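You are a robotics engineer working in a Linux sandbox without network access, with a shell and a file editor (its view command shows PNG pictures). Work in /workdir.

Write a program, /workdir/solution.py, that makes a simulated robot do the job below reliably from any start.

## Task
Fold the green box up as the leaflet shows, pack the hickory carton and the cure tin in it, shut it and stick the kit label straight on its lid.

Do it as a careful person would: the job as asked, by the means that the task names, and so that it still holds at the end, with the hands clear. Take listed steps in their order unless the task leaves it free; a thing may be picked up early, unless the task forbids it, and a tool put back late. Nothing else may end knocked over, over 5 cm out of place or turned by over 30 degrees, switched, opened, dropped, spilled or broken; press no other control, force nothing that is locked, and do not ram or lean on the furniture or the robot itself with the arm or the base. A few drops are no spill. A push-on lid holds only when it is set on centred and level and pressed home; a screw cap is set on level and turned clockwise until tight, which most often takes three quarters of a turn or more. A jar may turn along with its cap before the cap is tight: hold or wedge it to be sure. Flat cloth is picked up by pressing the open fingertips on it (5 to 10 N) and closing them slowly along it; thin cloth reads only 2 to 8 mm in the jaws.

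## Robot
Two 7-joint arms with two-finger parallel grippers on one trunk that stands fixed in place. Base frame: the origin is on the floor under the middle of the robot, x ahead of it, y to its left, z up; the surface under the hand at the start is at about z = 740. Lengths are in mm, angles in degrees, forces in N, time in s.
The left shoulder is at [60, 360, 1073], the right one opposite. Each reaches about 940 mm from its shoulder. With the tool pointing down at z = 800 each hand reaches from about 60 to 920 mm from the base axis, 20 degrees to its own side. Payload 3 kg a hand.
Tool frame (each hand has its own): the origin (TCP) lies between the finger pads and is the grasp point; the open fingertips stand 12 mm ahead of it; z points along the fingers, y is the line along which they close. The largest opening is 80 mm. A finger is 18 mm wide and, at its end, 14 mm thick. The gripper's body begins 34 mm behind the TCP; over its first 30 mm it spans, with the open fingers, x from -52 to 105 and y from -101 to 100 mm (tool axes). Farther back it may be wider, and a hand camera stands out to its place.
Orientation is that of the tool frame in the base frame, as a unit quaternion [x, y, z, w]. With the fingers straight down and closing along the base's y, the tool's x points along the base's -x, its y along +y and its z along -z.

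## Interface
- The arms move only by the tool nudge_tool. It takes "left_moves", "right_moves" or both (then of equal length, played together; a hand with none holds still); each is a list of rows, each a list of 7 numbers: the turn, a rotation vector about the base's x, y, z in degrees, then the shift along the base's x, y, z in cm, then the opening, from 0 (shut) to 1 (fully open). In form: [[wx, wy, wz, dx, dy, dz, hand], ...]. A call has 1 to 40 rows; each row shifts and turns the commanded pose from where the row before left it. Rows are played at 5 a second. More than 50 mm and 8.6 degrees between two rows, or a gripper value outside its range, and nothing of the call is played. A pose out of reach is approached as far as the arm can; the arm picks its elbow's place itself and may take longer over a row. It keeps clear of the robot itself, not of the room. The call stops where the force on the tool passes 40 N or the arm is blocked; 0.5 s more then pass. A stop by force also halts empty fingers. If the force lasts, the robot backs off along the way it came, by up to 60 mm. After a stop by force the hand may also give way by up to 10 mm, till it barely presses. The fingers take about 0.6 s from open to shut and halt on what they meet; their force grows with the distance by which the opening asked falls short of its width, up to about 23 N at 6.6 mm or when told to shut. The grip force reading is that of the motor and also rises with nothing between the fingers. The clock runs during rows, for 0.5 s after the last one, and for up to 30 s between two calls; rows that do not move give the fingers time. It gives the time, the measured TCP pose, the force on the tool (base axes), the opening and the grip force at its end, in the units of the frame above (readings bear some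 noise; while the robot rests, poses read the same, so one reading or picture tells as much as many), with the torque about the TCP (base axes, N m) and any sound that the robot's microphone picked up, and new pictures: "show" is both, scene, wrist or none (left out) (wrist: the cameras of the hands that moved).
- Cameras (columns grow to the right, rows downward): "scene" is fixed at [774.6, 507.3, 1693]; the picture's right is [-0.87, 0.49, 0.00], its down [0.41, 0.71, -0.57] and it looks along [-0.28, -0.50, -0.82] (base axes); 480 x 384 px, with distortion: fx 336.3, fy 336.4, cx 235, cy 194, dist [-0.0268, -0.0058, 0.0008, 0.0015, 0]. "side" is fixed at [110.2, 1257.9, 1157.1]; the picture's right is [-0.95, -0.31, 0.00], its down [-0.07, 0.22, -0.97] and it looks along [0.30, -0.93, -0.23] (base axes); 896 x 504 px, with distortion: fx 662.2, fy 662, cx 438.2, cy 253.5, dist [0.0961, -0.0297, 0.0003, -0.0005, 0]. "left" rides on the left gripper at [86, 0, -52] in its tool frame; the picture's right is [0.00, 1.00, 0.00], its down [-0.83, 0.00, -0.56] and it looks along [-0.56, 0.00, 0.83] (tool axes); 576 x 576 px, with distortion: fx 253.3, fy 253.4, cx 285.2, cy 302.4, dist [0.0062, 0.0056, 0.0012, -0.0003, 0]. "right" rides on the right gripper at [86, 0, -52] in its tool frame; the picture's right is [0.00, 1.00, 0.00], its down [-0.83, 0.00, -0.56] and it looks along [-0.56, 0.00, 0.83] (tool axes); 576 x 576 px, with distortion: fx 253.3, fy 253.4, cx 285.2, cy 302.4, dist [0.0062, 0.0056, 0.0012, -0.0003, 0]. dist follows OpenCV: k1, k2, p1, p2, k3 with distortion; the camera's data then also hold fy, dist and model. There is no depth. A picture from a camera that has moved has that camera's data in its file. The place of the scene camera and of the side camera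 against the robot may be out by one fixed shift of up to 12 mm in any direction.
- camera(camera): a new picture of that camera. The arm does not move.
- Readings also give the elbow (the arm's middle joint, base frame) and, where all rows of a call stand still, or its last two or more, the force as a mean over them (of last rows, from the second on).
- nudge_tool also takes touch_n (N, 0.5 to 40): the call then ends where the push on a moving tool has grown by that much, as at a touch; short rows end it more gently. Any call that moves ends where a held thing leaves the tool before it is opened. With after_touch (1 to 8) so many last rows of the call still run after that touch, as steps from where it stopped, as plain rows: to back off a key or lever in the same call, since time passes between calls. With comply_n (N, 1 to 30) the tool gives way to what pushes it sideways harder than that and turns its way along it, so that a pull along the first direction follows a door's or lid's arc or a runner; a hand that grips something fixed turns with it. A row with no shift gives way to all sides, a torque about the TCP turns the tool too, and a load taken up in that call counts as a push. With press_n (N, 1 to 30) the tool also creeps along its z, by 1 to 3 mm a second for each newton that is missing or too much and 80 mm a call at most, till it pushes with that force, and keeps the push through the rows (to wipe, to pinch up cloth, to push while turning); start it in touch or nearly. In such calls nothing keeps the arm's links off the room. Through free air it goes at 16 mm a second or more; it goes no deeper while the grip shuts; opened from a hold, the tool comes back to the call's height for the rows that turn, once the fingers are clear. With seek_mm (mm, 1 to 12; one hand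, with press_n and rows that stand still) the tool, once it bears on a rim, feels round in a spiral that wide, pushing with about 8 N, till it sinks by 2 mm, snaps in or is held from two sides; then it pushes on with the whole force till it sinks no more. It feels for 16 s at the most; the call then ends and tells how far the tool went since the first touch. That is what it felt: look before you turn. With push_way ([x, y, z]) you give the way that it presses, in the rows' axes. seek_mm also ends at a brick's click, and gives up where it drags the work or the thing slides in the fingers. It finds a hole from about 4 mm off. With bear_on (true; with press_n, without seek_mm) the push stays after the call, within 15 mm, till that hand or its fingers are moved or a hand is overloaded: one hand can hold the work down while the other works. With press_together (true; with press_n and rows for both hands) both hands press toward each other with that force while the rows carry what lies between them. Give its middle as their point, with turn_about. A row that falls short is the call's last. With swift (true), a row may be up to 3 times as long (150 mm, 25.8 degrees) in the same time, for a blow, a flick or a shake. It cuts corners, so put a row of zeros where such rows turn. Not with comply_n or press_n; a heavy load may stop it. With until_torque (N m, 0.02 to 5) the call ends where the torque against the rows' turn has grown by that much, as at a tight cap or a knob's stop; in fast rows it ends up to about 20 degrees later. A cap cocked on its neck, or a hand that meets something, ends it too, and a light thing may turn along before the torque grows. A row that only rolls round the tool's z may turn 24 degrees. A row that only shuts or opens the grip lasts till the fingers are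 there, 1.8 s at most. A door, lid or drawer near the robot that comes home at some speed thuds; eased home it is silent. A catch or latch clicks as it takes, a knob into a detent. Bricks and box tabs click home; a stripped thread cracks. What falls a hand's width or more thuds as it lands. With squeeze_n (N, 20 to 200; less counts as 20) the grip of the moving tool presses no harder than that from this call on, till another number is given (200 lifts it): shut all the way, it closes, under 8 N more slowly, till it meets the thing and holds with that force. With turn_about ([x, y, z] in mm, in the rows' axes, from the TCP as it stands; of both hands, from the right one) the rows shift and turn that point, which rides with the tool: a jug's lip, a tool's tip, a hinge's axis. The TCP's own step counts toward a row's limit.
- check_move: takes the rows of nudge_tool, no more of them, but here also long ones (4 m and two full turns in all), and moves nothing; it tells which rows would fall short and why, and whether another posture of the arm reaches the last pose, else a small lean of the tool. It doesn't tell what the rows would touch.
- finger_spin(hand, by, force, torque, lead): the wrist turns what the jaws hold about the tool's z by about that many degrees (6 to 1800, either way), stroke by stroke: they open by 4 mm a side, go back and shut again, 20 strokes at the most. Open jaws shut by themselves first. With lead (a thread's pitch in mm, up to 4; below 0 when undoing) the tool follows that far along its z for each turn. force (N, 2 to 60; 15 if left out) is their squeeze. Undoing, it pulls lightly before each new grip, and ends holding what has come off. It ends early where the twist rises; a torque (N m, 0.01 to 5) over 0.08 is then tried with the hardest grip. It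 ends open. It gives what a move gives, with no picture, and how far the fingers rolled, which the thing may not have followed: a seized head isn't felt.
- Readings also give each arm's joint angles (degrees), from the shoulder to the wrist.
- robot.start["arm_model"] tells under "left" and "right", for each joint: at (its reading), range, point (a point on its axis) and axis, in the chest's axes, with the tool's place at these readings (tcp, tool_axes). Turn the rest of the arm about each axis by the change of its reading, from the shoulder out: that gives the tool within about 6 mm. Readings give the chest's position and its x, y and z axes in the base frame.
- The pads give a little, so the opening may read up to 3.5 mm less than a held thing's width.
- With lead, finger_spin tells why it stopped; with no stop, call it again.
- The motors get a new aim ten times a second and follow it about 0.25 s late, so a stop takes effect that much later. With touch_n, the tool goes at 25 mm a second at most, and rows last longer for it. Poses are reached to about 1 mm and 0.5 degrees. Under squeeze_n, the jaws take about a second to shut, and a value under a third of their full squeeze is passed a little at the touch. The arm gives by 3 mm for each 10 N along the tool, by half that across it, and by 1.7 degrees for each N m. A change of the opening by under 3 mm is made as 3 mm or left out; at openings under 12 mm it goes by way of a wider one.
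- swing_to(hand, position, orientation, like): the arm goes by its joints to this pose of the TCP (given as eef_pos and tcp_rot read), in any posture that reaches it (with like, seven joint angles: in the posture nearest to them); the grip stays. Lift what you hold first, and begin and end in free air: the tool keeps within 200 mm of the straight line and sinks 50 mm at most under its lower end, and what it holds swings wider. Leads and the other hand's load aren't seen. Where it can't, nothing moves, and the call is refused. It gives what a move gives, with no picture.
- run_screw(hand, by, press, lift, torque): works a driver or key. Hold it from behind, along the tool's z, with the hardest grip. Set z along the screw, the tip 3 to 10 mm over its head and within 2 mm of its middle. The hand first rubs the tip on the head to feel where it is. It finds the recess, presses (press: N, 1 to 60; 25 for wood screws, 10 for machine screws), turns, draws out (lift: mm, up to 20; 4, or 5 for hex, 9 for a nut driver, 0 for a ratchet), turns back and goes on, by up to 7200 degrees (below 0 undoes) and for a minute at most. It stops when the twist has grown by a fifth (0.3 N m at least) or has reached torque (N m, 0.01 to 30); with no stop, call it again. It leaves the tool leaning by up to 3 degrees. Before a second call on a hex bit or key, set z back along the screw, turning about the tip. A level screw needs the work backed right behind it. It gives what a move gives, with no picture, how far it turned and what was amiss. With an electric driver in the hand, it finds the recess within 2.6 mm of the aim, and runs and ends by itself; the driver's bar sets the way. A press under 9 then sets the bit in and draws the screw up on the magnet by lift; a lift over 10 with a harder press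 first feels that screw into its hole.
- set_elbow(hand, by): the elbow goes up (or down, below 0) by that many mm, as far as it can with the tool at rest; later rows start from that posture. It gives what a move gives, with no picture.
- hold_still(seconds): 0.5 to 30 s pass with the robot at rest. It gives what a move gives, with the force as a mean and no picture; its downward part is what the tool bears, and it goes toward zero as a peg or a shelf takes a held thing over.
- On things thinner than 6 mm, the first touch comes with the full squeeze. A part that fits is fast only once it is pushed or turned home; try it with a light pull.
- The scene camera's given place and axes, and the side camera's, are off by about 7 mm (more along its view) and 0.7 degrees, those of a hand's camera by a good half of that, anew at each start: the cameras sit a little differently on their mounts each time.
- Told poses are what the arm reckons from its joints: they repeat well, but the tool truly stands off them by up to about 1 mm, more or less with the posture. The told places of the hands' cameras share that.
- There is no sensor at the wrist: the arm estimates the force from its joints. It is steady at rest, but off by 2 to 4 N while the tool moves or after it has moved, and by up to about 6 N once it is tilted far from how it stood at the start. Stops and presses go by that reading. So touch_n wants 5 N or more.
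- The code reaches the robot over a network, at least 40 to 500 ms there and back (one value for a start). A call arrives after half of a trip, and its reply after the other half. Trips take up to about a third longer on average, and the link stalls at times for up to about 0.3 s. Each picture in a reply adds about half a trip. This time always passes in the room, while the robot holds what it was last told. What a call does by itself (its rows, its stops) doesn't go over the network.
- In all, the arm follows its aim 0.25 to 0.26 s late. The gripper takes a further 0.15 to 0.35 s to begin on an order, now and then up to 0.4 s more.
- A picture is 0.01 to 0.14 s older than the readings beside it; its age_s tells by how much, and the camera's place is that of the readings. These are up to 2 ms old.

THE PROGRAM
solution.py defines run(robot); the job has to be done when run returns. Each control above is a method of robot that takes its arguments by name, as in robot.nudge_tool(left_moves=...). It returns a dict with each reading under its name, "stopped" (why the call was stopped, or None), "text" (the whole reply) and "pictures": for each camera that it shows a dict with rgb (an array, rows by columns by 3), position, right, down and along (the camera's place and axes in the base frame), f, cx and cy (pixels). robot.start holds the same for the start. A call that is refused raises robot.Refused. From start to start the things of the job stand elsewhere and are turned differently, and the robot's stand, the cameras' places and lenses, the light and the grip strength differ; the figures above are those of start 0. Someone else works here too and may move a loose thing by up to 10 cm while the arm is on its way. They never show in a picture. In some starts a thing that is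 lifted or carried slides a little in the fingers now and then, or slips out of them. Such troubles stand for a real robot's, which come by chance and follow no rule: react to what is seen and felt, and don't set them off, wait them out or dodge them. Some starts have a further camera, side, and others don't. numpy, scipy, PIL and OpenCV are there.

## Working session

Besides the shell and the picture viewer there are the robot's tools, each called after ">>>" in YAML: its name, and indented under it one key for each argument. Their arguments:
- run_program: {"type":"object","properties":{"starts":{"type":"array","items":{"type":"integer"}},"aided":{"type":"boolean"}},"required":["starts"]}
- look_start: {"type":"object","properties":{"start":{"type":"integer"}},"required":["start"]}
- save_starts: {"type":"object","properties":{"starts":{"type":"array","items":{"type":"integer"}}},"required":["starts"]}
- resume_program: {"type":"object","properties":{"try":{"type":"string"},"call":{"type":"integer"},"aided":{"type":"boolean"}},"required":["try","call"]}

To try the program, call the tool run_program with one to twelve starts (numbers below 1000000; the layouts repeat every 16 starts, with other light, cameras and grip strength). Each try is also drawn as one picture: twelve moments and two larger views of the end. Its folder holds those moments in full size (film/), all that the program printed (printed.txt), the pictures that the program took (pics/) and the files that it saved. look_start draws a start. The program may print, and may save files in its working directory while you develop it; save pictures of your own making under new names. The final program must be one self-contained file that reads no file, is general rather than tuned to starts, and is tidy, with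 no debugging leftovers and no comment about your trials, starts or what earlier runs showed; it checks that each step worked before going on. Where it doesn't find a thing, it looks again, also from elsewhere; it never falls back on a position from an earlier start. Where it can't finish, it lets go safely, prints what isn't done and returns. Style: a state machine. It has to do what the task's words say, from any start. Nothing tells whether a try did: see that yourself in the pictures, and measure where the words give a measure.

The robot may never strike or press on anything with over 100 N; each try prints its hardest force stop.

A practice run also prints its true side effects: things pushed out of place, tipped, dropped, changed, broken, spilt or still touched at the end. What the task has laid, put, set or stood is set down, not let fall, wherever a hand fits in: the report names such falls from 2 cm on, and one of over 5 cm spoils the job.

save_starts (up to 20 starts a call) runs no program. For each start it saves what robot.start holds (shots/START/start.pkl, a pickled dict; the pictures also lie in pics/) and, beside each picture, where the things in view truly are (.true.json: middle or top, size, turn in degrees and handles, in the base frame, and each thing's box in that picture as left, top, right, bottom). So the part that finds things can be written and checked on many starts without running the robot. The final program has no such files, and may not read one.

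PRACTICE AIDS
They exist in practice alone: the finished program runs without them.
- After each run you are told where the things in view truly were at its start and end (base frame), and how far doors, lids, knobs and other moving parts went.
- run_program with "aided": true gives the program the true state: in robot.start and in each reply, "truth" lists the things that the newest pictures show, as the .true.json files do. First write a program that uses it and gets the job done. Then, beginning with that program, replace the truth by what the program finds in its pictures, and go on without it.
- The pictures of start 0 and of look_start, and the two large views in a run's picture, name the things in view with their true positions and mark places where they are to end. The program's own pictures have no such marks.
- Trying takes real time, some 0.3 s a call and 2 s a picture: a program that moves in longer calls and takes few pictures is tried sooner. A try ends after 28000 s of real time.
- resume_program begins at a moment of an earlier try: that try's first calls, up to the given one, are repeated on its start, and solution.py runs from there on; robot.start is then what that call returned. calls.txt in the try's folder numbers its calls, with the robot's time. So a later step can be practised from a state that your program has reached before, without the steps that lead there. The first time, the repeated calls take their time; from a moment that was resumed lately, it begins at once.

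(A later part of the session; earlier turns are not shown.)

```bash
cd /workdir; cat dev/s2.py; cat dev/s3.py; cat dev/s4.py; cat dev/x.py
```

```text
def M(s, w):
    """waypoint for the right side, mirrored to side s"""
    if s > 0 or w[0] is None: return w
    return (w[0]*A(-1,1,1), Rot.from_matrix(np.diag([-1,1,1])@w[1].as_matrix()@np.diag([1,-1,1])))+tuple(w[2:])
def work(b, s, ws, **kw): return b.go(**{H[s]: [M(s, w) for w in ws]}, **kw)
def lean(deg, way=0): return rot(np.cross(Z, rot(Z, way).apply(X)), deg)
def bear(b, h, n): b.go(**{h: [(None,)]*4}, press_n=n, push_way=[0,0,-1], bear_on=True, tag='bear')
def back_ear_way(a, B0, back=0):
    B = B0+min(14, 90-B0)*cosd(a) if not back else B0
    p = A(105,66.6,1.5)+rot(X, B).apply(A(0,42,0)+rot(-Y, a).apply(A(50,0,-10-back)))
    R = lean(35, np.interp(a, [30,95], [0,-30]))*rot(Z, np.interp(a, [5,95], [0,-90]))*OUT(1)
    g = 70
    return E(p, R, (0,-g/2-7,0), g/80)
def back_ear(b, s, B0):
    w = back_ear_way(0, B0, 14); out = (w[0]+A(45,0,20),)+w[1:]
    work(b, s, [(out[0]+110*Z,)+w[1:], out, w], step=35, tag='behind ear')
    for a0 in (0, 50, 100):
        work(b, s, [back_ear_way(a, B0) for a in range(a0+10, a0+51, 10)], step=15, ang=8.5, loaded=[H[s]], tag='ear %d' % (a0+50))
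    w = back_ear_way(80, B0)
    work(b, s, [back_ear_way(a, B0) for a in range(135, 79, -14)]+[(w[0]+A(25,-15,60),)+w[1:]], step=20, tag='ear off')
def front_ear(b, s):
    R = lean(12)*DOWN
    def P(a, back=0):
        n = rot(Z, a).apply(-Y)
        return T(A(105,-66.6,42)+rot(Z, a).apply(46*X)+n*(1.5+support(DOWN, n)+back), R, 0)
    w = P(0, 12)
    work(b, s, [(w[0]+65*Z,)+w[1:], w], step=35, tag='before ear')
    for a0 in (0, 80):
        work(b, s, [P(a) for a in range(a0+10, a0+81, 10)], step=15, loaded=[H[s]], tag='ear %d' % (a0+80))
    w = P(80)
    work(b, s, [P(a) for a in range(144, 79, -16)]+[(w[0]+A(20,0,70),)+w[1:]], step=25, tag='ear off')
def raise_flap(b, s, w, rigid=False):
    h = H[-s]; toe = (0,-40,0); V = -35
    work(b, s, [E((275,V,110), lean(40)*DOWN, toe, 1), E((275,V,14), lean(40)*DOWN, toe, 1)], step=35)
    b.go(**{h: [about((0,66.6,0), -X, 24, about((0,-66.6,1.5), X, 0 if rigid else 24, w))]}, step=15, tag='lift')
    work(b, s, [E((226,V,14), lean(40)*DOWN, toe, 1)], step=15, tag='under')
    b.go(**{h: [w]}, step=10, tag='down'); bear(b, h, 10)
    P = lambda a: E((108.2+118*cosd(a), np.interp(a, [20,70], [V,-5]), 1.5+118*sind(a)), lean(np.interp(a, [20,90], [40,15]))*DOWN, toe, 1)
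    for a0 in (6, 54):
        work(b, s, [P(a) for a in range(a0+8, a0+49, 8)], step=20, loaded=[H[s]], tag='flap %d' % (a0+48))
    w = P(40)
    work(b, s, [P(a) for a in range(94, 39, -9)]+[(w[0]+A(30,0,70),)+w[1:]], step=25, tag='flap off')
def shift(b, h, w, x, y, yaw):
    b.go(**{h: [(w[0]+4*Z,)+w[1:]]}, step=4)
    b.c = A(x, y, 740); b.B = rot(Z, yaw)
    b.go(**{h: [(w[0]+4*Z,)+w[1:]]}, step=15, ang=4)
    b.go(**{h: [w]}, step=2, tag='shifted')
def roll_flap(b, s, V=-5, g=42):
    h = H[s]; R = lean(14)*DOWN; back = (0, g/2+14, 0); op = g/80
    P = lambda a: E((108.2+114*cosd(a), V, 1.5+114*sind(a)), R, back, op)
    work(b, s, [E((240,V,130), R, back, op), E((240,V,60), R, back, op), P(31)], step=35, tag='behind flap')
    work(b, s, [P(a) for a in range(40, 91, 10)], step=22, loaded=[h], tag='up')
    Q = lambda e: E((104-np.interp(e, [20,80], [42,48])*cosd(e), V, 68+np.interp(e, [20,80], [42,48])*sind(e)), R, back, op)
    for es in ((80,70,60,50), (40,30,20,12)):
        work(b, s, [Q(e) for e in es], step=10, loaded=[h], tag='roll %d' % es[-1])
    O = lambda u, z, l, g: E((u,V,z), lean(l)*DOWN, (0,-g/2,0), g/80)
    work(b, s, [O(112,45,10,g), O(112,36,6,g)], step=6, loaded=[h], tag='down')
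    work(b, s, [O(111,33,3,33), (None,), O(110,31,0,25), (None,)], step=6, loaded=[h], tag='shut')
    for k in range(5):
        b.go(**{h: [(None,)]*8}, press_n=22, push_way=[0,0,-1], tag='press')
        z = b.tip(h)[2]-3
        work(b, s, [T((105.5,V,z), DOWN, 0), (None,), (None,), (None,)], step=6, tag='squeeze')
        gap = b.r[h+'_finger_gap']
        if gap < 10.2 and b.tip(h)[2] < 22.6: break
        work(b, s, [O(110,b.tip(h)[2],0,gap+8), (None,)], step=6, tag='ease')
    work(b, s, [(None,None,0.35)]*3+[T((105,V,110), DOWN, 0.35)], tag='off')
def unpinch(b, s, op=0.5):
    h = H[s]; p, R = b.pose(h)
    b.go(**{h: [(None,None,op)]*3+[(p-R.apply(Z)*50, None), (p-R.apply(Z)*50+A(s*110,-10,50), None)]}, step=30)
def pinch_ear(b, s, B):
    h = H[s]
    w = T((106,66.6-44,48), rot(X,14)*lean(10)*DOWN, 0.6)
    W = lambda a, op: about((0,66.6,1.5), X, a-90, w)[:2]+(op,)
    a = W(B, 0.6)
    work(b, s, [(a[0]+A(0,-25,60),)+a[1:], a], step=30, tag='at ear')
    work(b, s, [(None,None,0)]*2, tag='pinch ear')
    work(b, s, [W(k, 0) for k in np.linspace(B, 91, 6)[1:]], step=8, tag='upright')
    bear(b, h, 10)
def pinch_tuck(b, s, B, lid, u=30):
    h = H[s]
    def W(B, lid, op):
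        p = A(u,66.6,1.5)+rot(X,B).apply(65*Y)+rot(X,B+lid).apply(162*Y)
        return T(p, rot(X,B+lid-90)*OUT(1), op)
    a = W(B, lid, 0.8)
    work(b, s, [(a[0]-a[1].apply(Z)*60+A(0,-90,40),)+a[1:], (a[0]-a[1].apply(Z)*50,)+a[1:], a], step=35, tag='at tuck')
    work(b, s, [(None,None,0)]*2, tag='pinch tuck')
    work(b, s, [W(k, lid, 0) for k in np.linspace(B, 88, 7)[1:]], step=20, tag='upright')
    bear(b, h, 6)
def pack(b, name, s):
    c0, B0 = b.c.copy(), b.B; world(b)
    for high in (170, 60, 0):
        t = b.truth[name]; c = A(t['centre'][0], t['centre'][1], 0); w = t['size'][1]; print(name, c)
        psi = (t['yaw']+90) % 180-90; R = rot(Z, psi)*rot(Y, -8)*PSI(0); z = 2*(t['centre'][2]-740)-9
        b.go(left=[T(c+max(z, high)*Z, R, 1)], step=40)
    b.go(left=[(None, None, (w-5)/80)]*2, tag='grip')
    b.go(left=[T(c+100*Z, R)], step=30)
    b.c, b.B = c0, B0; R = rot(Y, -s*8)*rot(X, 8)*DOWN
    b.go(left=[T((-300, -25, 105), R), T((s*40, -25, 105), R), T((s*40, 0, 85), R), T((s*40, 5, 50), R), T((s*40, 5, z+3+6), R)], step=30, tag='in')
    b.go(left=[(None, None, (w+10)/80)]*3+[T((s*40, 0, 70), R), T((s*40, -30, 110), R), T((-300, -30, 130), R)], step=30, tag='out')
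def pinch_side(b, s, v=-38):
    R = rot(X, 15)*DOWN
    work(b, s, [T((105, v-25, 130), R, 0.5), T((105, v, 45), R, 0.5)], step=30)
    work(b, s, [(None, None, 0)]*2, tag='pinch side')
def wing_way(w, G, g=70, S=76):
    Q = rot(X, G-90); R = Q*rot(Y, np.interp(w, [60,120], [55,74]))*OUT(1)
    d, off = (46, -g/2-14) if w < 90 else (np.interp(w,[90,120],[32,44]), -g/2)
    return E(A(97,66.6,66.5)+Q.apply(A(d*cosd(w)+1.5*sind(w), -d*sind(w)+1.5*cosd(w), S)), R, (0,-off,0), g/80)
def crease_wing(b, s, G, gaps=(40, 24, 14), carry=None):
    h = H[s]; w = wing_way(-14, G)
    work(b, s, [T((260,40,280), OUT(1)), (w[0]+A(70,0,50),)+w[1:], (w[0]+A(40,0,0),)+w[1:], w], step=35, ang=8.5, tag='behind wing')
    print(b.r[h+'_joint angles'])
    for ws in (range(0,46,15), (60,75,89), (100,114,128)):
        work(b, s, [wing_way(a, G) for a in ws], step=12, loaded=[h], tag='wing %d' % ws[-1])
    squeeze_wing(b, s, G, gaps)
def squeeze_wing(b, s, G, gaps):
    h = H[s]
    def p(u, g):
        return T(A(97,66.6,66.5)+rot(X, G-90).apply(A(u,-2,76)), wing_way(128, G)[1], g/80)
    for g in gaps:
        work(b, s, [p(-27,g), (None,), (None,)], step=12, loaded=[h], tag='gap %d' % g)
    work(b, s, [p(-27,60), (None,), (None,), p(20,60), p(80,60)], step=12, tag='wing off')
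    work(b, s, [T((260,40,280), OUT(1))], step=35, ang=8.5)
def lid_angle(b): return b.truth['green box back wall']['now']+b.truth['green box lid']['now']
def crease_tuck(b, s, G0, u=45, d=36):
    h = H[s]
    def W(G, tau, op):
        return T(A(u,66.6,66.5)+rot(X,G).apply(129.4*Y)+rot(X,G+tau).apply(d*Y), rot(X,G+tau-90)*OUT(1), op)
    a = W(G0, 0, 0.8)
    work(b, s, [(a[0]-a[1].apply(Z)*50+A(150,0,0),)+a[1:], (a[0]-a[1].apply(Z)*50,)+a[1:], a], step=35, tag='at tuck')
    work(b, s, [(None,None,0)]*2, tag='pinch tuck')
    way = lambda t: W(G0+(22-G0)*t, 115*t, 0)
    for t0 in (0, .25, .5, .75):
        work(b, s, [way(t0+k*.05) for k in range(1, 6)], step=20, loaded=[h], tag='tuck %.2f' % (t0+.25))
    work(b, s, [W(22+(55-22)*t, 115+(62-115)*t, 0) for t in np.linspace(0,1,7)[1:]], step=20, loaded=[h], tag='ease')
    a = W(55, 62, 0.6)
    work(b, s, [a, a, a, (a[0]-a[1].apply(Z)*50,)+a[1:], (a[0]-a[1].apply(Z)*50+A(150,0,20),)+a[1:]], step=25, tag='tuck off')
def TW(G, tau, op, u=45, d=36):
    return T(A(u,66.6,66.5)+rot(X,G).apply(129.4*Y)+rot(X,G+tau).apply(d*Y), rot(X,G+tau-90)*OUT(1), op)
def hold_tuck(b, s, G0, u=0):
    a = TW(G0, 0, 0.8, u)
    work(b, s, [T((220,40,290), OUT(1), 0.8), (a[0]-a[1].apply(Z)*50,)+a[1:], a], step=35, tag='at tuck')
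    work(b, s, [(None,None,0)]*2, tag='pinch tuck')
    work(b, s, [TW(k, 0, 0, u) for k in np.linspace(G0, 101, 3)[1:]], step=10, tag='upright')
    bear(b, H[s], 8)
def let_tuck(b, s):
    p, R = b.pose(H[s])
    b.go(**{H[s]: [(None,None,0.6)]*3+[(p-R.apply(Z)*50, None), (p-R.apply(Z)*50+A(s*220,0,10), None)]}, step=30, tag='let tuck')
def fold_tuck(b, s, u=0, top=106):
    h = H[s]
    way = lambda t: TW(101+(25-101)*t, top*t, 0, u)
    for t0 in (0, .25, .5, .75):
        work(b, s, [way(t0+k*.05) for k in range(1, 6)], step=20, loaded=[h], tag='tuck %.2f' % (t0+.25))
    work(b, s, [TW(25+(85-25)*t, top+(50-top)*min(1,t*1.3), 0, u) for t in np.linspace(0,1,9)[1:]], step=20, loaded=[h], tag='ease')
    let_tuck(b, s)
def shut_way(G, tau, l, g=None, d=35):
    phi = G+tau; c = A(0,66.6,66.5)+rot(X,G).apply(129.4*Y)
    p1 = c+rot(X,phi).apply(A(0,d,-1.5)); R = rot(X, l)*OUT(1)
    if g is None:
        n = rot(X,G).apply(-Z); g = ((c+1.5*n-p1)@n)/(rot(X,l).apply(Y)@n)
    if phi < 179+l: return E(c+rot(X,phi).apply(A(0,d+14,-1.5)), R, (0,g/2+14,0), g/80)
    return E(p1, R, (0,g/2,0), g/80)
def shut(b, G0, t0):
    s = -1; h = 'left'; w = shut_way(G0, t0-15, 0, 70); RB = rot(Y,20)*rot(X,-32)*frame(-Z, Y)
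    b.go(right=[T((330,60,200), frame(-Z, X+Y), 1)], step=35, tag='wait')
    work(b, s, [T((200,0,300), OUT(1), 70/80), (w[0]+40*Z,)+w[1:], w], step=35, tag='over tuck')
    lin = lambda a, c, n: [shut_way(*k) for k in np.linspace(a, c, n+1)[1:]]
    work(b, s, lin((G0,t0-15,0,70), (G0,t0,0,70), 2)+lin((G0,t0,0,70), (88,t0+10,0,70), 5), step=8, loaded=[h], tag='fwd')
    work(b, s, lin((88,t0+10,0,70), (100,78,0,70), 5), step=8, loaded=[h], tag='level')
    work(b, s, lin((100,80,0,70), (122,88,12,70), 5), step=8, loaded=[h], tag='half', show='wrist')
    b.go(right=[T((190,105,130), RB, 1), T((100,105,70), RB, 1), T((20,100,42), RB, 1), T((20,75,42), RB, 1)], step=30, tag='backstop')
    work(b, s, lin((122,88,12,70), (130,95,15,56), 4), step=8, loaded=[h], tag='sq1')
    work(b, s, lin((130,95,15), (140,115,20), 5), step=8, loaded=[h], tag='sq2', show='wrist')
    work(b, s, lin((140,115,20), (149,115,25), 3), step=8, loaded=[h], tag='32')
    work(b, s, lin((149,115,25), (157,115,28), 3), step=8, loaded=[h], tag='entry', show='wrist')
    work(b, s, lin((157,115,28), (164,110,28), 3), step=8, loaded=[h], tag='deep', show='wrist')
    b.look('side')
    F = lambda G, g, l: E(A(0,66.6,66.5)+rot(X,G).apply(A(0,86,-1.5)), rot(X,l)*OUT(1), (0,-g/2,0), g/80)
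    work(b, s, [F(165,52,28), F(165.5,56,27), F(166,60,26), F(166.5,65,25), F(167,70,24)], step=8, loaded=[h], tag='open')
    work(b, s, [F(G,70,l) for G, l in ((171,20),(175,16),(179,12))], step=6, loaded=[h], tag='down')
    b.go(right=[T((20,100,45), RB, 1), T((190,105,130), RB, 1)], step=30)
    b.go(**{h: [(None,)]*8}, press_n=12, push_way=[0,0,-1], tag='press', show='wrist')
    work(b, s, [T((0,-75,120), OUT(1)), T((0,-100,200), OUT(1))], step=15, tag='off', show='wrist')
    b.call('hold_still', seconds=3); b.log('rest')
def aim(eye, at, up):
    """tool waypoint that puts the hand camera at eye, looking at at"""
    d = unit(A(at)-A(eye)); C = frame(d, up); R = C*rot(Y, 34)
    return (A(eye)-R.apply([86,0,-52]), R, 1)
def label_state(b):
    t = b.fresh.get('kit label')
    if t: print('   label', b.B.inv().apply(A(t['centre'])-b.c), t['size'], t['yaw'], t['tilt'], t.get('foot_top_z'))
    t = b.fresh.get('label feeder')
    if t: print('   feeder', b.B.inv().apply(A(t['centre'])-b.c), t['yaw'], t['tilt'])
def watch(b, cam='left'):
    b.look(cam); label_state(b)
def main(b):
    world(b); h = 'right'
    b.go(left=[T((450,400,250), PSI(0))])
    def state():
        t = b.truth['green box']; return A(t['centre'][0], t['centre'][1], 0), t['yaw']
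    for op, n, d, turn, step, R0 in ((1,5,(0,80),0,10,None), (1,10,(0,80),0,10,None), (1,10,(0,-80),0,30,None), (0,8,(0,80),0,10,None), (1,5,(0,0),60,10,None), (1,12,(0,0),60,10,None), (1,8,(0,0),-60,30,None), (1,8,(60,0),0,10,rot(Y,-15)), (1,8,(-60,0),0,10,rot(Y,-15))):
        c, y0 = state(); p = c+rot(Z,y0).apply([0,40,0]); R = (R0 or Rot.identity())*PSI(0 if turn >= 0 else 60)
        b.go(right=[T(p+60*Z, R, op), T(p+12*Z, R, op)], step=40)
        b.go(right=[(None,)]*6, press_n=n, push_way=[0,0,-1])
        p = b.tip(h); p[2] -= n*0.3; D = A(*d, 0)
        b.go(right=[T(p+D*t, rot(Z,turn*t)*R) for t in (.25,.5,.75,1)], step=step, ang=step/4)
        f = b.force(h)
        b.go(right=[T(p+D+40*Z, rot(Z,turn)*R)], step=40); b.look('scene')
        c1, y1 = state(); print(op, n, d, turn, step, '->', c1+rot(Z,y1).apply([0,40,0])-c-rot(Z,y0).apply([0,40,0]), y1-y0, 'F', f)
```

```bash
cd /workdir; cat dev/kin.py; cat dev/x_lay.py; sed -n '/^def main/,$p' runs/071_start13/solution.py 2>/dev/null || ls runs/071*; 
```

```text
"""offline arm + hand + box model"""
import numpy as np, pickle
from scipy.spatial.transform import Rotation as Rot
np.set_printoptions(precision=1, suppress=True, linewidth=200)
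A = lambda *a: np.array(a if len(a) > 1 else a[0], float)
unit = lambda v: A(v)/np.linalg.norm(v)
def frame(z, x):
    z = unit(z); x = A(x); x = unit(x - z*(x@z)); return Rot.from_matrix(np.c_[x, np.cross(z, x), z])
def rot(axis, deg): return Rot.from_rotvec(unit(axis)*deg, degrees=True)
X, Y, Z = np.eye(3)
sind = lambda a: np.sin(np.radians(a)); cosd = lambda a: np.cos(np.radians(a))
M = pickle.load(open('/workdir/shots/13/start.pkl','rb'))['arm_model']
def rod(a, t):
    K = np.array([[0,-a[2],a[1]],[a[2],0,-a[0]],[-a[1],a[0],0]]); return np.eye(3)+np.sin(t)*K+(1-np.cos(t))*K@K
def fk(h, q):
    m = M[h]; R = np.eye(3); p = np.zeros(3); ax = []; pts = []
    for i in range(7):
        a = unit(m['axis'][i]); o = A(m['point'][i]); ax.append(R@a); pts.append(R@o+p+A(0,0,1073))
        Q = rod(a, np.radians(q[i]-m['at'][i])); p = p+R@(o-Q@o); R = R@Q
    return R@A(m['tcp'])+p+A(0,0,1073), R@A(m['tool_axes']).T, A(ax), A(pts)
def ik(h, p, R, q0=None, n=60):
    m = M[h]; lim = A(m['range']); q = A(m['at'] if q0 is None else q0); mid = lim.mean(1); half = (lim[:,1]-lim[:,0])/2
    for k in range(n):
        t, Q, ax, pts = fk(h, q)
        e = np.r_[(p-t)/300, Rot.from_matrix(R.as_matrix()@Q.T).as_rotvec()]
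        J = np.vstack([np.cross(ax, t-pts).T/300, ax.T])
        Ji = J.T@np.linalg.inv(J@J.T+1e-3*np.eye(6))
        g = -((q-mid)/half)**7*0.5; g[2] -= q[2]/400
        dq = Ji@e+(np.eye(7)-np.linalg.pinv(J)@J)@g*(k < n-10)
        dq *= min(1, 0.3/np.abs(dq).max()) if np.abs(dq).max() else 1
        q = np.clip(q+np.degrees(dq), lim[:,0], lim[:,1])
    t, Q, ax, pts = fk(h, q)
    err = np.linalg.norm(p-t)+5*np.degrees(Rot.from_matrix(R.as_matrix()@Q.T).magnitude())
    mar = np.minimum(q-lim[:,0], lim[:,1]-q); mar[3] = min(q[3]-27, 174-q[3])
    return q, err, mar, pts
def cuboid(x, y, z, s=6):
    g = [np.linspace(a, b, max(2, int((b-a)/s)+1)) for a, b in (x, y, z)]
    P = np.stack(np.meshgrid(*g, indexing='ij'), -1); m = np.zeros(P.shape[:3], bool)
    m[[0,-1]] = 1; m[:,[0,-1]] = 1; m[:,:,[0,-1]] = 1
    return P[m]
def cyl(r, z0, z1):
    return A([[r*np.cos(a), r*np.sin(a), z] for a in np.linspace(0, 2*np.pi, 40) for z in np.arange(z0, z1, 8)])
def hand(gap):
    """point clouds, tool axes from the fingertips' middle"""
    return {'f+': cuboid((-9,9),(gap/2,gap/2+14),(-46,0),4), 'f-': cuboid((-9,9),(-gap/2-14,-gap/2),(-46,0),4),
      'body': cuboid((-31,31),(-101,100),(-112,-46)), 'block': cuboid((-52,-31),(-17,17),(-112,-54)),
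      'cam': np.r_[cuboid((80,106),(-14,14),(-80,-50)), cuboid((31,86),(-6,6),(-100,-75))], 'wrist': cyl(50,-290,-112)}
PAN = {'floor': (None, None, None, [(-108,-66.6),(108,-66.6),(108,66.6),(-108,66.6)]),
 'F': ('floor', (0,-66.6), -X, [(-105,-66.6),(105,-66.6),(105,-131.6),(-105,-131.6)]),
 'B': ('floor', (0,66.6), X, [(-105,66.6),(105,66.6),(105,131.6),(-105,131.6)]),
 'lid': ('B', (0,131.6), X, [(-97,131.6),(97,131.6),(97,261),(-97,261)]),
 'tuck': ('lid', (0,261), X, [(-95,261),(95,261),(95,300),(80,320),(-80,320),(-95,300)])}
for s, n in ((-1,'L'),(1,'R')):
    m = lambda P: [(s*u, v) for u, v in P]
    PAN[n+'O'] = ('floor', (s*108.2,0), -s*Y, m([(108.2,-68),(173.3,-68),(173.3,68),(108.2,68)]))
    PAN[n+'T'] = (n+'O', (s*173.3,0), -s*Y, m([(173.3,-66),(180.1,-66),(180.1,66),(173.3,66)]))
    PAN[n+'I'] = (n+'T', (s*180.1,0), -s*Y, m([(180.1,-64),(243,-61),(243,61),(180.1,64)]))
    PAN[n+'Fe'] = ('F', (s*105,0), -s*Y, m([(105,-70),(168,-70),(168,-118),(156,-128),(105,-130)]))
    PAN[n+'Be'] = ('B', (s*105,0), -s*Y, m([(105,70),(168,70),(168,118),(156,128),(105,130)]))
    PAN[n+'w'] = ('lid', (s*97,0), -s*Y, m([(97,133),(120,141),(143,164),(154,190),(154,235),(97,255)]))
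def panels(ang):
    T = {}
    for n, (par, o, ax, poly) in PAN.items():
        if par is None: T[n] = (np.eye(3), np.zeros(3)); continue
        R, p = T[par]; o = A(o[0], o[1], 1.5); Q = rod(ax, np.radians(ang.get(n, 0))); T[n] = (R@Q, p+R@(o-Q@o))
    return T
def pdist(P, poly):
    """distance of points (flat frame) from the 3 mm slab"""
    poly = A(poly); a = poly; b = np.roll(poly, -1, 0); d = b-a; q = P[:,None,:2]-a
    t = np.clip((q*d).sum(-1)/(d*d).sum(-1), 0, 1); e = np.linalg.norm(q-t[...,None]*d, axis=-1).min(1)
    cr = d[:,0]*q[...,1]-d[:,1]*q[...,0]; ins = (cr >= 0).all(1) | (cr <= 0).all(1)
    return np.hypot(np.where(ins, 0, e), P[:,2]-1.5)-1.5
def clear(tip, R, gap, ang, lim=12, skip=()):
    out = []; T = panels(ang)
    for k, C in hand(gap).items():
        P = R.apply(C)+tip
        if P[:,2].min() < lim and k[0] != 'f': out.append('%s-table %.0f' % (k, P[:,2].min()))
        for n, (Q, p) in T.items():
            if k[0] == 'f' and n in skip: continue
            d = pdist((P-p)@Q, PAN[n][3]).min()
            if d < lim: out.append('%s-%s %.0f' % (k, n, d))
    return out
def handhand(a, b):
    from scipy.spatial import cKDTree
    P, Q = [R.apply(np.vstack(list(hand(g).values())))+t for t, R, g in (a, b)]
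    return cKDTree(P).query(Q)[0].min(), np.linalg.norm(a[0]-a[1].apply([0,0,219])-b[0]+b[1].apply([0,0,219]))
def reach(h, path, x, y, yaw):
    """worst error and joint margin over a path of (tip, R) in the box frame"""
    B = rot(Z, yaw); q = None; worst = (99, 0); E = 0; zmin = 999
    for w in path:
        tip, R = w[:2]
        q, err, mar, pts = ik(h, B.apply(tip-R.apply([0,0,12]))+A(x,y,740), B*R, q, 80 if q is None else 25)
        E = max(E, err); worst = min(worst, (mar.min(), mar.argmin()+1)); zmin = min(zmin, pts[4,2]-740)
    return 'err%.0f m%.0f(j%d) wz%.0f' % (E, *worst, zmin)
def main(b):
    b.c = A(485,50,740); b.B = rot(Z,-90); b.op['right'] = 0
    R = rot(X,45)*OUT(1); U = 19
    b.go(left=[T((-200,60,250), PSI(0), 1)], step=40)
    b.go(left=[aim((-250,10,140), (0,0,80), -Z)], right=[T((U,4,190), R, 0)], step=30, tag='near'); watch(b)
    P = lambda a, r, g=0: T((U,59-r*cosd(a),68+r*sind(a)), R, g/80)
    b.go(right=[T((U,4,140), R, 0)], step=6, tag='touch'); watch(b)
    b.go(right=[P(45,89), P(38,89), P(30,88.5)], step=4, tag='30'); watch(b)
    b.go(right=[P(22,88), P(17,87), P(12,86)], step=4, tag='12'); watch(b)
    b.go(right=[P(12,86,8), P(12,86,16), P(12,86,16)], step=4, tag='open'); watch(b)
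    b.go(right=[T((U,-45,84), R, 0.2)], step=4, tag='out1'); watch(b)
    b.go(right=[T((U,-75,84), R, 0.2)], step=4, tag='out2'); watch(b)
    b.go(right=[T((U,-100,120), R, 0.2)], step=8, tag='out3'); watch(b)
def main(b):
    b.look('scene'); world(b); t = b.truth['kit label']
    b.go(left=[T((450,200,220), PSI(0), 1)], right=[T((520,-250,220), PSI(90), 1)], step=40)
    b.c = A(t['centre'][0], t['centre'][1], 740); b.B = rot(Z, t['yaw'])
    R = rot(X,25)*OUT(1)
    b.go(left=[aim((-230,-40,130), (0,-30,90), -Z)], right=[T((0,-80,130), R, 0.7)], step=40, tag='near')
    P = lambda v, z, g: E((0,v,z), R, (0,g/2,0), g/80)
    b.go(right=[P(-70,58,56), P(-53,58,56)], step=10, tag='below'); watch(b)
    b.go(right=[P(-50,60,56), P(-46,65,56)], step=3, tag='lift1'); watch(b)
    b.go(right=[P(-42,71,56), P(-38,76,56)], step=3, tag='lift2'); watch(b)
    b.go(right=[P(-38,76,g) for g in (48,40,32,24,16,8,0,0)], tag='pinch'); watch(b)
    b.go(right=[P(-34,96,0)], step=4, tag='peel1'); watch(b)
    b.go(right=[P(-10,140,0)], step=6, tag='peel2'); watch(b)
    b.go(right=[P(0,200,0)], step=10, tag='peel3'); watch(b)
```

```bash
cd /workdir; ls runs | tail -50; ls runs/074*; cat dev/rect.py; cat dev/mont.py; cat dev/x_check.py
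```

```text
026_start13
027_start13
028_start13
029_start13
030_start13
031_start13
032_start13
033_start13
034_start13
035_start13
036_start13
037_start13
038_start13
039_start13
040_start13
041_start13
042_start13
043_start13
044_start13
045_start13
046_start13
047_start13
048_start13
049_start13
050_start13
051_start13
052_start13
053_start13
054_start13
055_start13
056_start13
057_start13
058_start13
059_start13
060_start13
061_start13
062_start13
063_start13
064_start13
065_start13
066_start13
067_start13
068_start13
069_start13
070_start13
071_start13
072_start13
073_start13
074_start13
075_start15
calls.txt
film
film.png
log.txt
pics
printed.txt
solution.py
import numpy as np, cv2, pickle, json, sys
def project(c, P):
    d = np.asarray(P, float)-np.array(c['position']); z = d@np.array(c['along']); zz = np.where(z > 1, z, np.nan)
    x = d@np.array(c['right'])/zz; y = d@np.array(c['down'])/zz
    k1,k2,p1,p2,k3 = c['dist']; r2 = x*x+y*y; r2 = np.where(r2 < 3.5, r2, np.nan); g = 1+k1*r2+k2*r2**2+k3*r2**3
    return np.stack([c['f']*(x*g+2*p1*x*y+p2*(r2+2*x*x))+c['cx'], c['fy']*(y*g+p1*(r2+2*y*y)+2*p2*x*y)+c['cy']], -1)
def top(c, xr=(100,1100), yr=(-800,900), s=2.5, z=740):
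    X, Y = np.meshgrid(np.arange(xr[1], xr[0], -s), np.arange(yr[1], yr[0], -s), indexing='ij')
    uv = np.nan_to_num(project(c, np.stack([X, Y, np.full_like(X, z)], -1)), nan=-9).astype(np.float32)
    return cv2.remap(np.ascontiguousarray(c['rgb']), uv[...,0], uv[...,1], cv2.INTER_LINEAR)
if __name__ == '__main__':
    ims = []
    for k in range(16):
        s = pickle.load(open('/workdir/shots/%d/start.pkl'%k,'rb')); im = top(s['pictures']['scene'], s=3.4).copy()
        for x in range(200,1100,200): cv2.line(im,(0,int((1100-x)/3.4)),(8,int((1100-x)/3.4)),(255,255,0),1); cv2.putText(im,str(x),(10,int((1100-x)/3.4)+3),0,0.3,(255,255,0))
        for y in range(-600,900,200):
            cv2.putText(im,str(y),(int((900-y)/3.4)-10,290),0,0.3,(255,255,0))
            for x in range(200,1100,200): cv2.circle(im,(int((900-y)/3.4),int((1100-x)/3.4)),1,(255,0,0),-1)
        cv2.putText(im,str(k),(470,15),0,0.5,(255,255,0)); ims.append(im)
    cv2.imwrite('/workdir/tmp/a.png', np.vstack([np.hstack(ims[i:i+4]) for i in range(0,16,4)])[...,::-1])
import sys, glob
from PIL import Image, ImageDraw
# usage: mont.py cols size files...
cols=int(sys.argv[1]); sz=int(sys.argv[2]); fs=sys.argv[3:]
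ims=[]
for f in fs:
    crop=None
    if '@' in f: f,c=f.split('@'); crop=tuple(map(int,c.split(',')))
    im=Image.open(f).convert('RGB')
    if crop: im=im.crop(crop)
    k=sz/im.size[0]; im=im.resize((sz,int(im.size[1]*k)),Image.LANCZOS)
    ImageDraw.Draw(im).text((3,3),f.split('/')[-1][:-4],fill=(255,255,0)); ims.append(im)
rows=[ims[i:i+cols] for i in range(0,len(ims),cols)]
H=[max(i.size[1] for i in r) for r in rows]
W=Image.new('RGB',(sz*min(cols,len(ims)),sum(H))); y=0
for r,h in zip(rows,H):
    for i,im in enumerate(r): W.paste(im,(i*sz,y))
    y+=h
W.save('/workdir/tmp/a.png')
def main(b):
    b.c = A(485,50,740); b.B = rot(Z,-90); b.op['right'] = 0
    R = rot(X,45)*OUT(1); U = 19; RP = lean(32,130)*frame(-Z, rot(Z,130).apply(X))
    Q = lambda v, z, u=U: E((u,v,z), RP, (9,0,0), 0)
    b.go(left=[T((-160,80,170), RP, 0), Q(45,110), Q(40,78)], step=30, tag='near')
    b.go(left=[Q(40,62)], step=3, touch_n=6, tag='touch'); bear(b, 'left', 10); watch(b)
    b.go(right=[(None,None,0.25)]*3, tag='open'); watch(b)
    for v, z in ((-30,84), (-36,82), (-45,82), (-60,82), (-75,82)):
        b.go(right=[T((U,v,z), R, 0.25)], step=3, tag='out'); watch(b)
    b.go(right=[T((U,-110,90), R, 0.25), T((250,-60,200), OUT(1))], step=20, tag='out3'); watch(b)
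    for v in (2, -36):
        b.go(left=[Q(v+38,85), Q(v,85), Q(v,74)], step=15)
        b.go(left=[Q(v,58)], step=3, touch_n=6, tag='touch'); watch(b)
    b.go(left=[Q(-36,100), aim((-250,10,140), (0,0,80), -Z)], step=30, tag='off'); watch(b)
    b.go(left=[aim((0,0,280), (0,0,0), -X)], step=30, tag='top'); watch(b)
```

```bash
cd /workdir; ls shots/0 shots/0/pics; python3 dev/mont.py 4 480 $(for k in 0 6 12 15; do ls shots/$k/pics/*scene.png shots/$k/pics/*left.png shots/$k/pics/*right.png; ls shots/$k/pics/*side.png 2>/dev/null || ls shots/$k/pics/*scene.png; done); cat shots/0/pics/*scene.true.json | head -c 3000
```

```text
shots/0:
pics
start.pkl

shots/0/pics:
000_left.json
000_left.png
000_left.true.json
000_right.json
000_right.png
000_right.true.json
000_scene.json
000_scene.png
000_scene.true.json
000_side.json
000_side.png
000_side.true.json
{"time_s": 0.0, "things": [{"name": "green box", "centre": [406.0, 74.0, 741.0], "size": [216.0, 133.0, 3.0], "yaw": -97.0, "tilt": 0, "foot_top_z": [740.0, 743.0], "box": [236, 187, 302, 254]}, {"name": "hickory carton", "centre": [616.0, 306.0, 750.0], "size": [110.0, 52.0, 21.0], "yaw": -112.0, "tilt": 0, "foot_top_z": [740.0, 761.0], "box": [238, 292, 263, 337]}, {"name": "green box inside", "top": [410.0, 73.0, 743.0], "size": [172.0, 106.0], "yaw": -97.0}, {"name": "cure tin", "centre": [514.0, 432.0, 750.0], "size": [90.0, 54.0, 21.0], "yaw": -70.0, "tilt": 0, "foot_top_z": [740.0, 761.0], "box": [288, 316, 328, 357]}, {"name": "kit label", "centre": [393.0, -383.0, 815.0], "size": [76.0, 114.0, 0.0], "yaw": -61.0, "tilt": 0, "foot_top_z": [814.0, 816.0], "box": [190, 104, 222, 128]}, {"name": "green box right lid wing", "centre": [587.0, -72.0, 741.0], "handles": [[598.0, -97.0, 741.0]], "moves": "turns", "axis":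 [-0.99, 0.13, 0.0], "pivot": [587.0, -48.0, 741.0], "now": 0.0, "shut_open": [90.0, 0.0], "box": [184, 201, 218, 220]}, {"name": "green box right back ear", "centre": [486.0, -73.0, 741.0], "handles": [[479.0, -96.0, 741.0]], "moves": "turns", "axis": [-0.99, 0.13, 0.0], "pivot": [492.0, -43.0, 741.0], "now": 0.0, "shut_open": [90.0, 0.0], "box": [216, 186, 235, 206]}, {"name": "green box left inner wall", "centre": [434.0, 284.0, 741.0], "handles": [[437.0, 308.0, 741.0]], "moves": "turns", "axis": [0.99, -0.13, 0.0], "pivot": [430.0, 252.0, 741.0], "now": 0.0, "shut_open": [90.0, 0.0], "box": [275, 263, 314, 294]}, {"name": "green box lid", "centre": [601.0, 48.0, 741.0], "moves": "turns", "axis": [-0.13, -0.99, 0.0], "pivot": [537.0, 57.0, 741.0], "now": -0.0, "shut_open": [90.0, 0.0], "box": [181, 208, 242, 274]}, {"name": "green box tuck flap", "centre": [694.0, 36.0, 741.0], "handles": [[715.0, 34.0, 741.0]], "moves": "turns", "axis": [-0.13, -0.99, 0.0], "pivot": [665.0, 40.0, 741.0], "now": -0.0, "shut_open": [90.0, 0.0], "box": [166, 222, 201, 278]}, {"name": "green box left wall top", "centre": [429.0, 249.0, 741.0], "moves": "turns", "axis": [0.99, -0.13, 0.0], "pivot": [429.0, 246.0, 741.0], "now": 0.0, "shut_open": [90.0, 0.0], "box": [274, 260, 302, 275]}, {"name": "green box back wall", "centre": [505.0, 61.0, 741.0], "moves": "turns", "axis": [-0.13, -0.99, 0.0], "pivot": [472.0, 65.0, 741.0], "now": -0.0, "shut_open": [90.0, 0.0], "box": [218, 200, 263, 261]}, {"name": "green box right wall top", "centre": [383.0, -102.0, 741.0], "moves": "turns", "axis": [-0.99, 0.13, 0.0], "pivot": [384.0, -98.0, 741.0], "now": 0.0, "shut_open": [90.0, 0.0], "box": [229, 172, 263, 185]}, {"name": "green box right outer wall", "centre": [388.0, -66.0, 741.0], "moves":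 "turns", "axis": [-0.99, 0.13, 0.0], "pivot": [392.0, -34.0, 741.0], "now": 0.0, "shut_open": [90.0, 0.0], "box": [228, 173, 271, 199]}, {"name": "green box right inner wall", "centre": [379.0, -137.0, 741.0], "handles": [[376.0, -161.0, 741.0]], "moves": "turns", 
```

View /workdir/tmp/a.png

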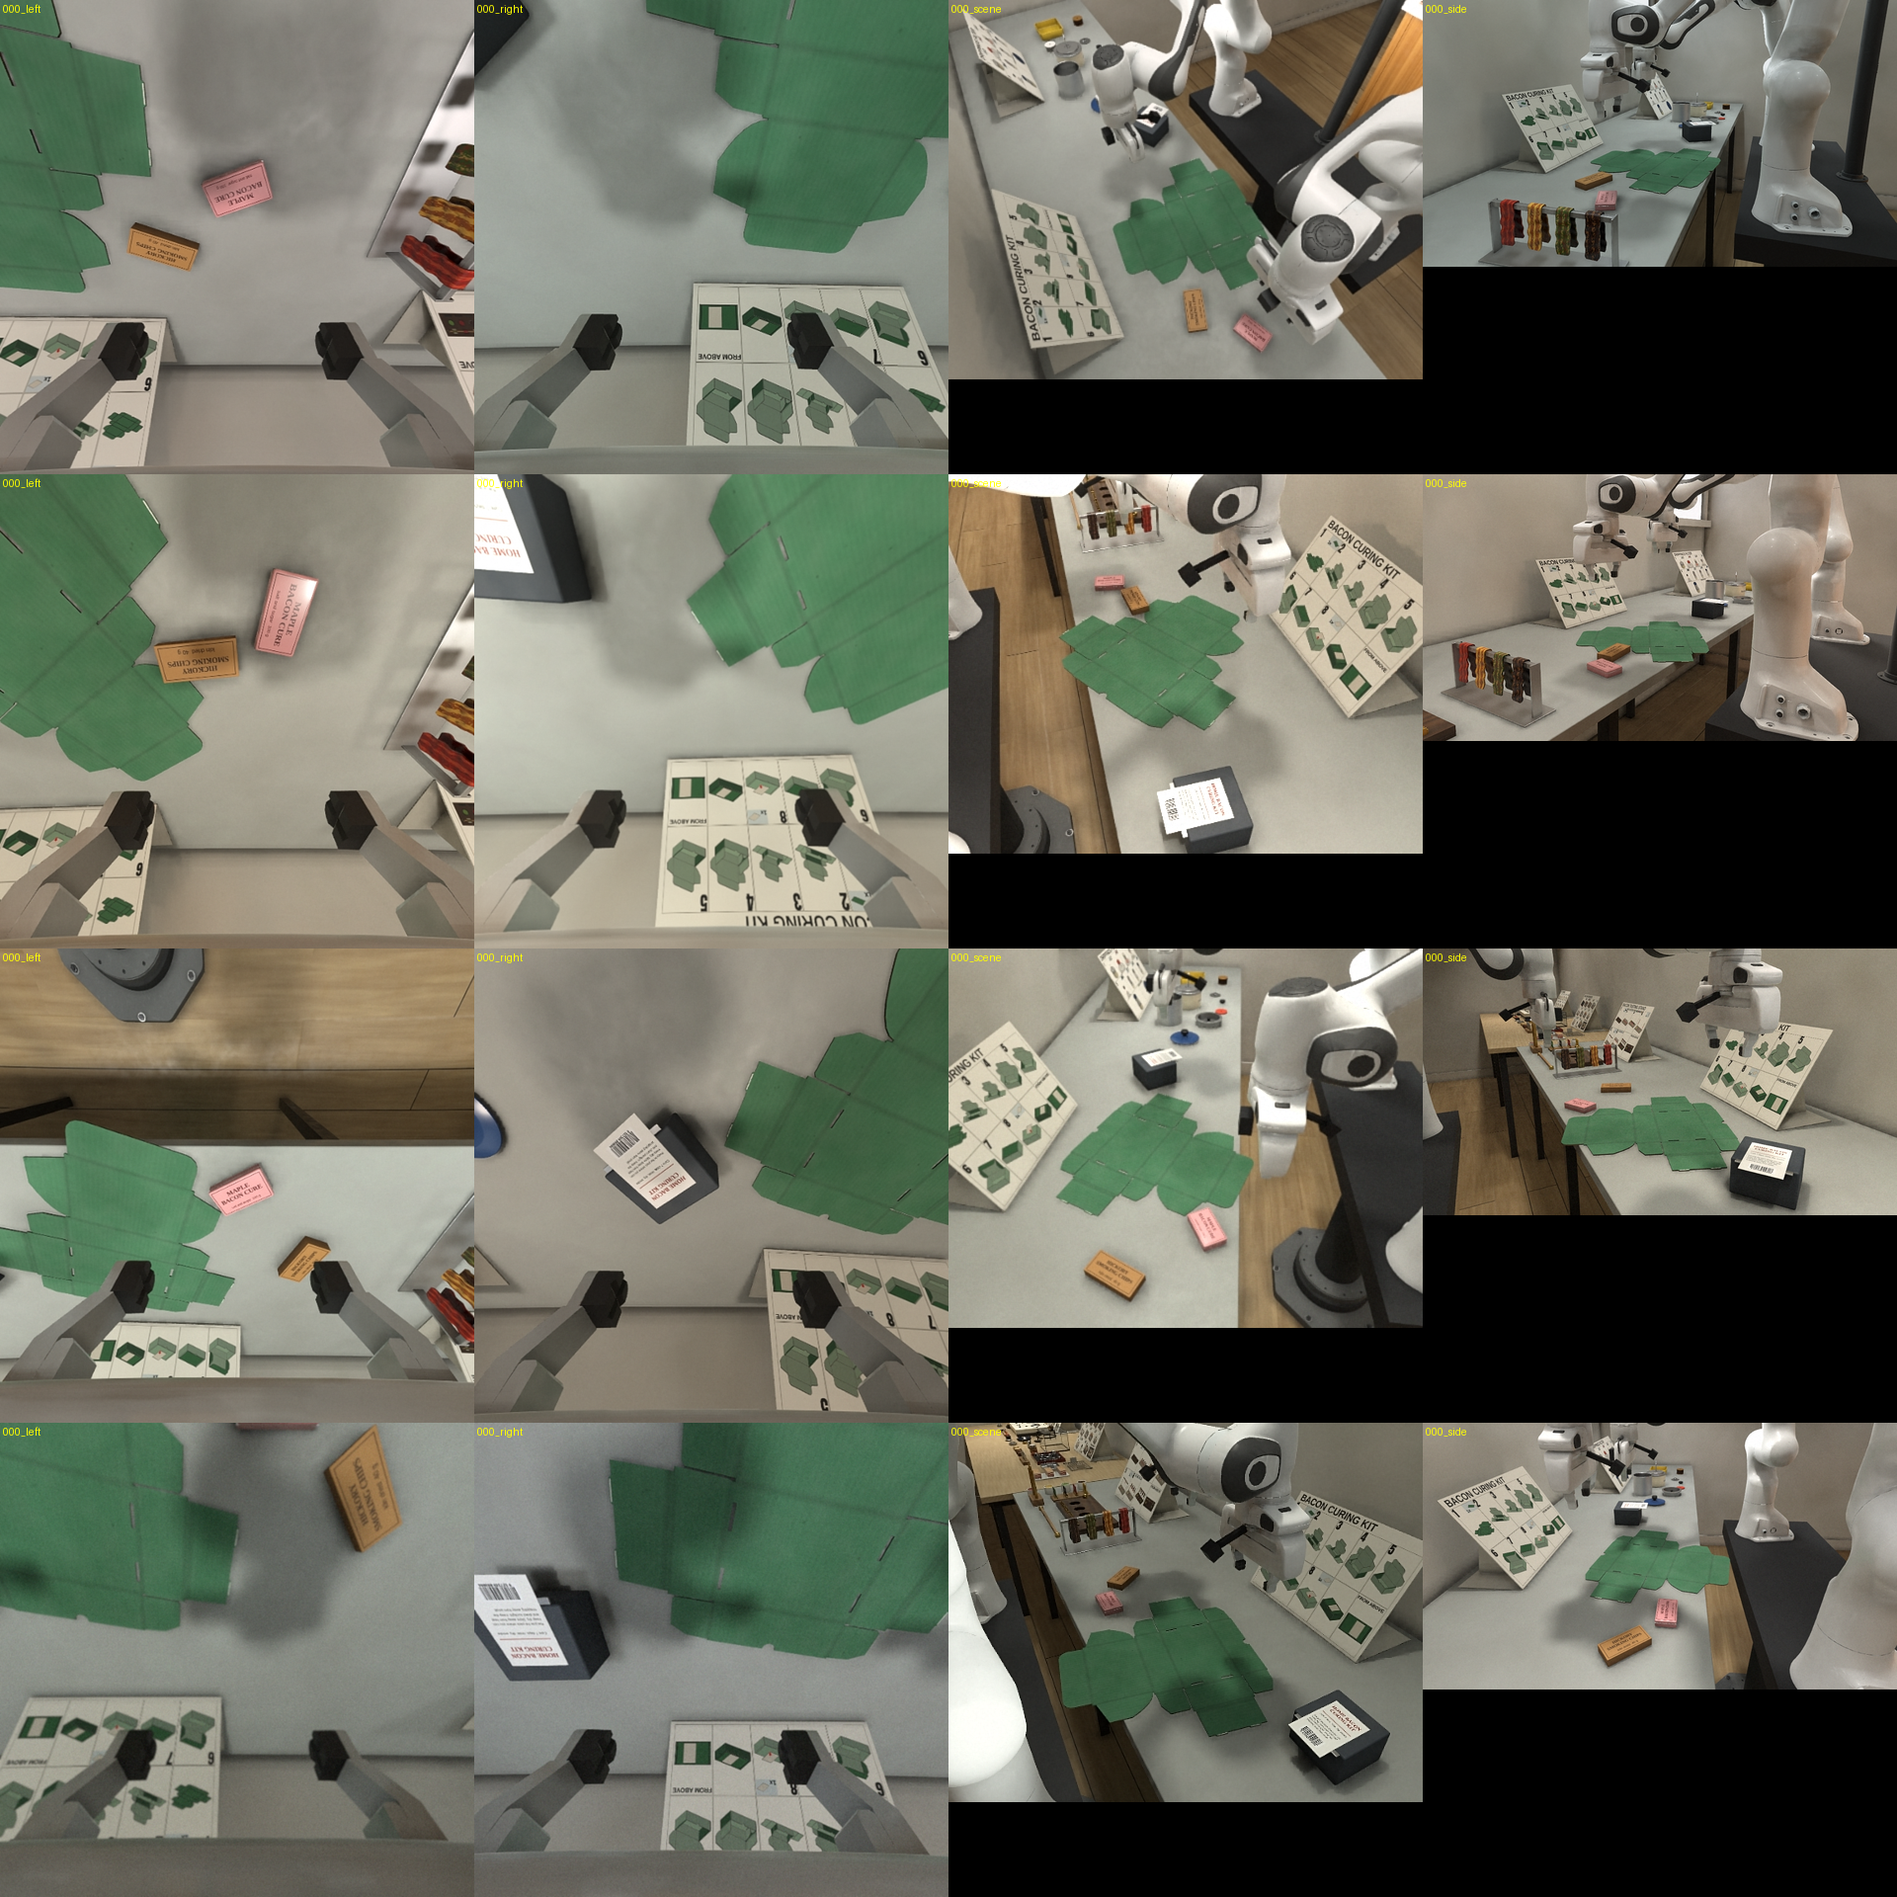

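```bash
cd /workdir; for r in 035 038 043 046 049 052 058 059 069 074; do echo $r $(ls runs/${r}_start13/pics/ | grep -E 'png' | tr '\n' ' ' | cut -c1-400); done
```

```text
035 000_left.png 000_right.png 000_scene.png 000_side.png 073_side.png
038 083_side.png
043 129_scene.png 130_scene.png 133_left.png 139_side.png
046 162_right.png 162_scene.png 165_right.png 168_right.png 172_right.png 174_right.png
049 218_side.png
052 231_scene.png 251_side.png
058 246_scene.png 282_side.png
059 283_scene.png
069 299_scene.png 301_side.png 306_left.png 310_left.png 312_left.png 313_left.png 314_side.png 318_left.png 319_left.png 321_side.png
074 355_left.png 357_left.png 359_left.png 361_left.png 363_left.png 366_left.png 368_left.png 370_left.png 373_left.png 376_left.png 378_left.png
```

```bash
cd /workdir; python3 dev/mont.py 3 576 runs/043_start13/pics/133_left.png runs/046_start13/pics/162_right.png runs/046_start13/pics/174_right.png runs/069_start13/pics/306_left.png runs/074_start13/pics/376_left.png runs/074_start13/pics/378_left.png
```

```text
(no output)
```

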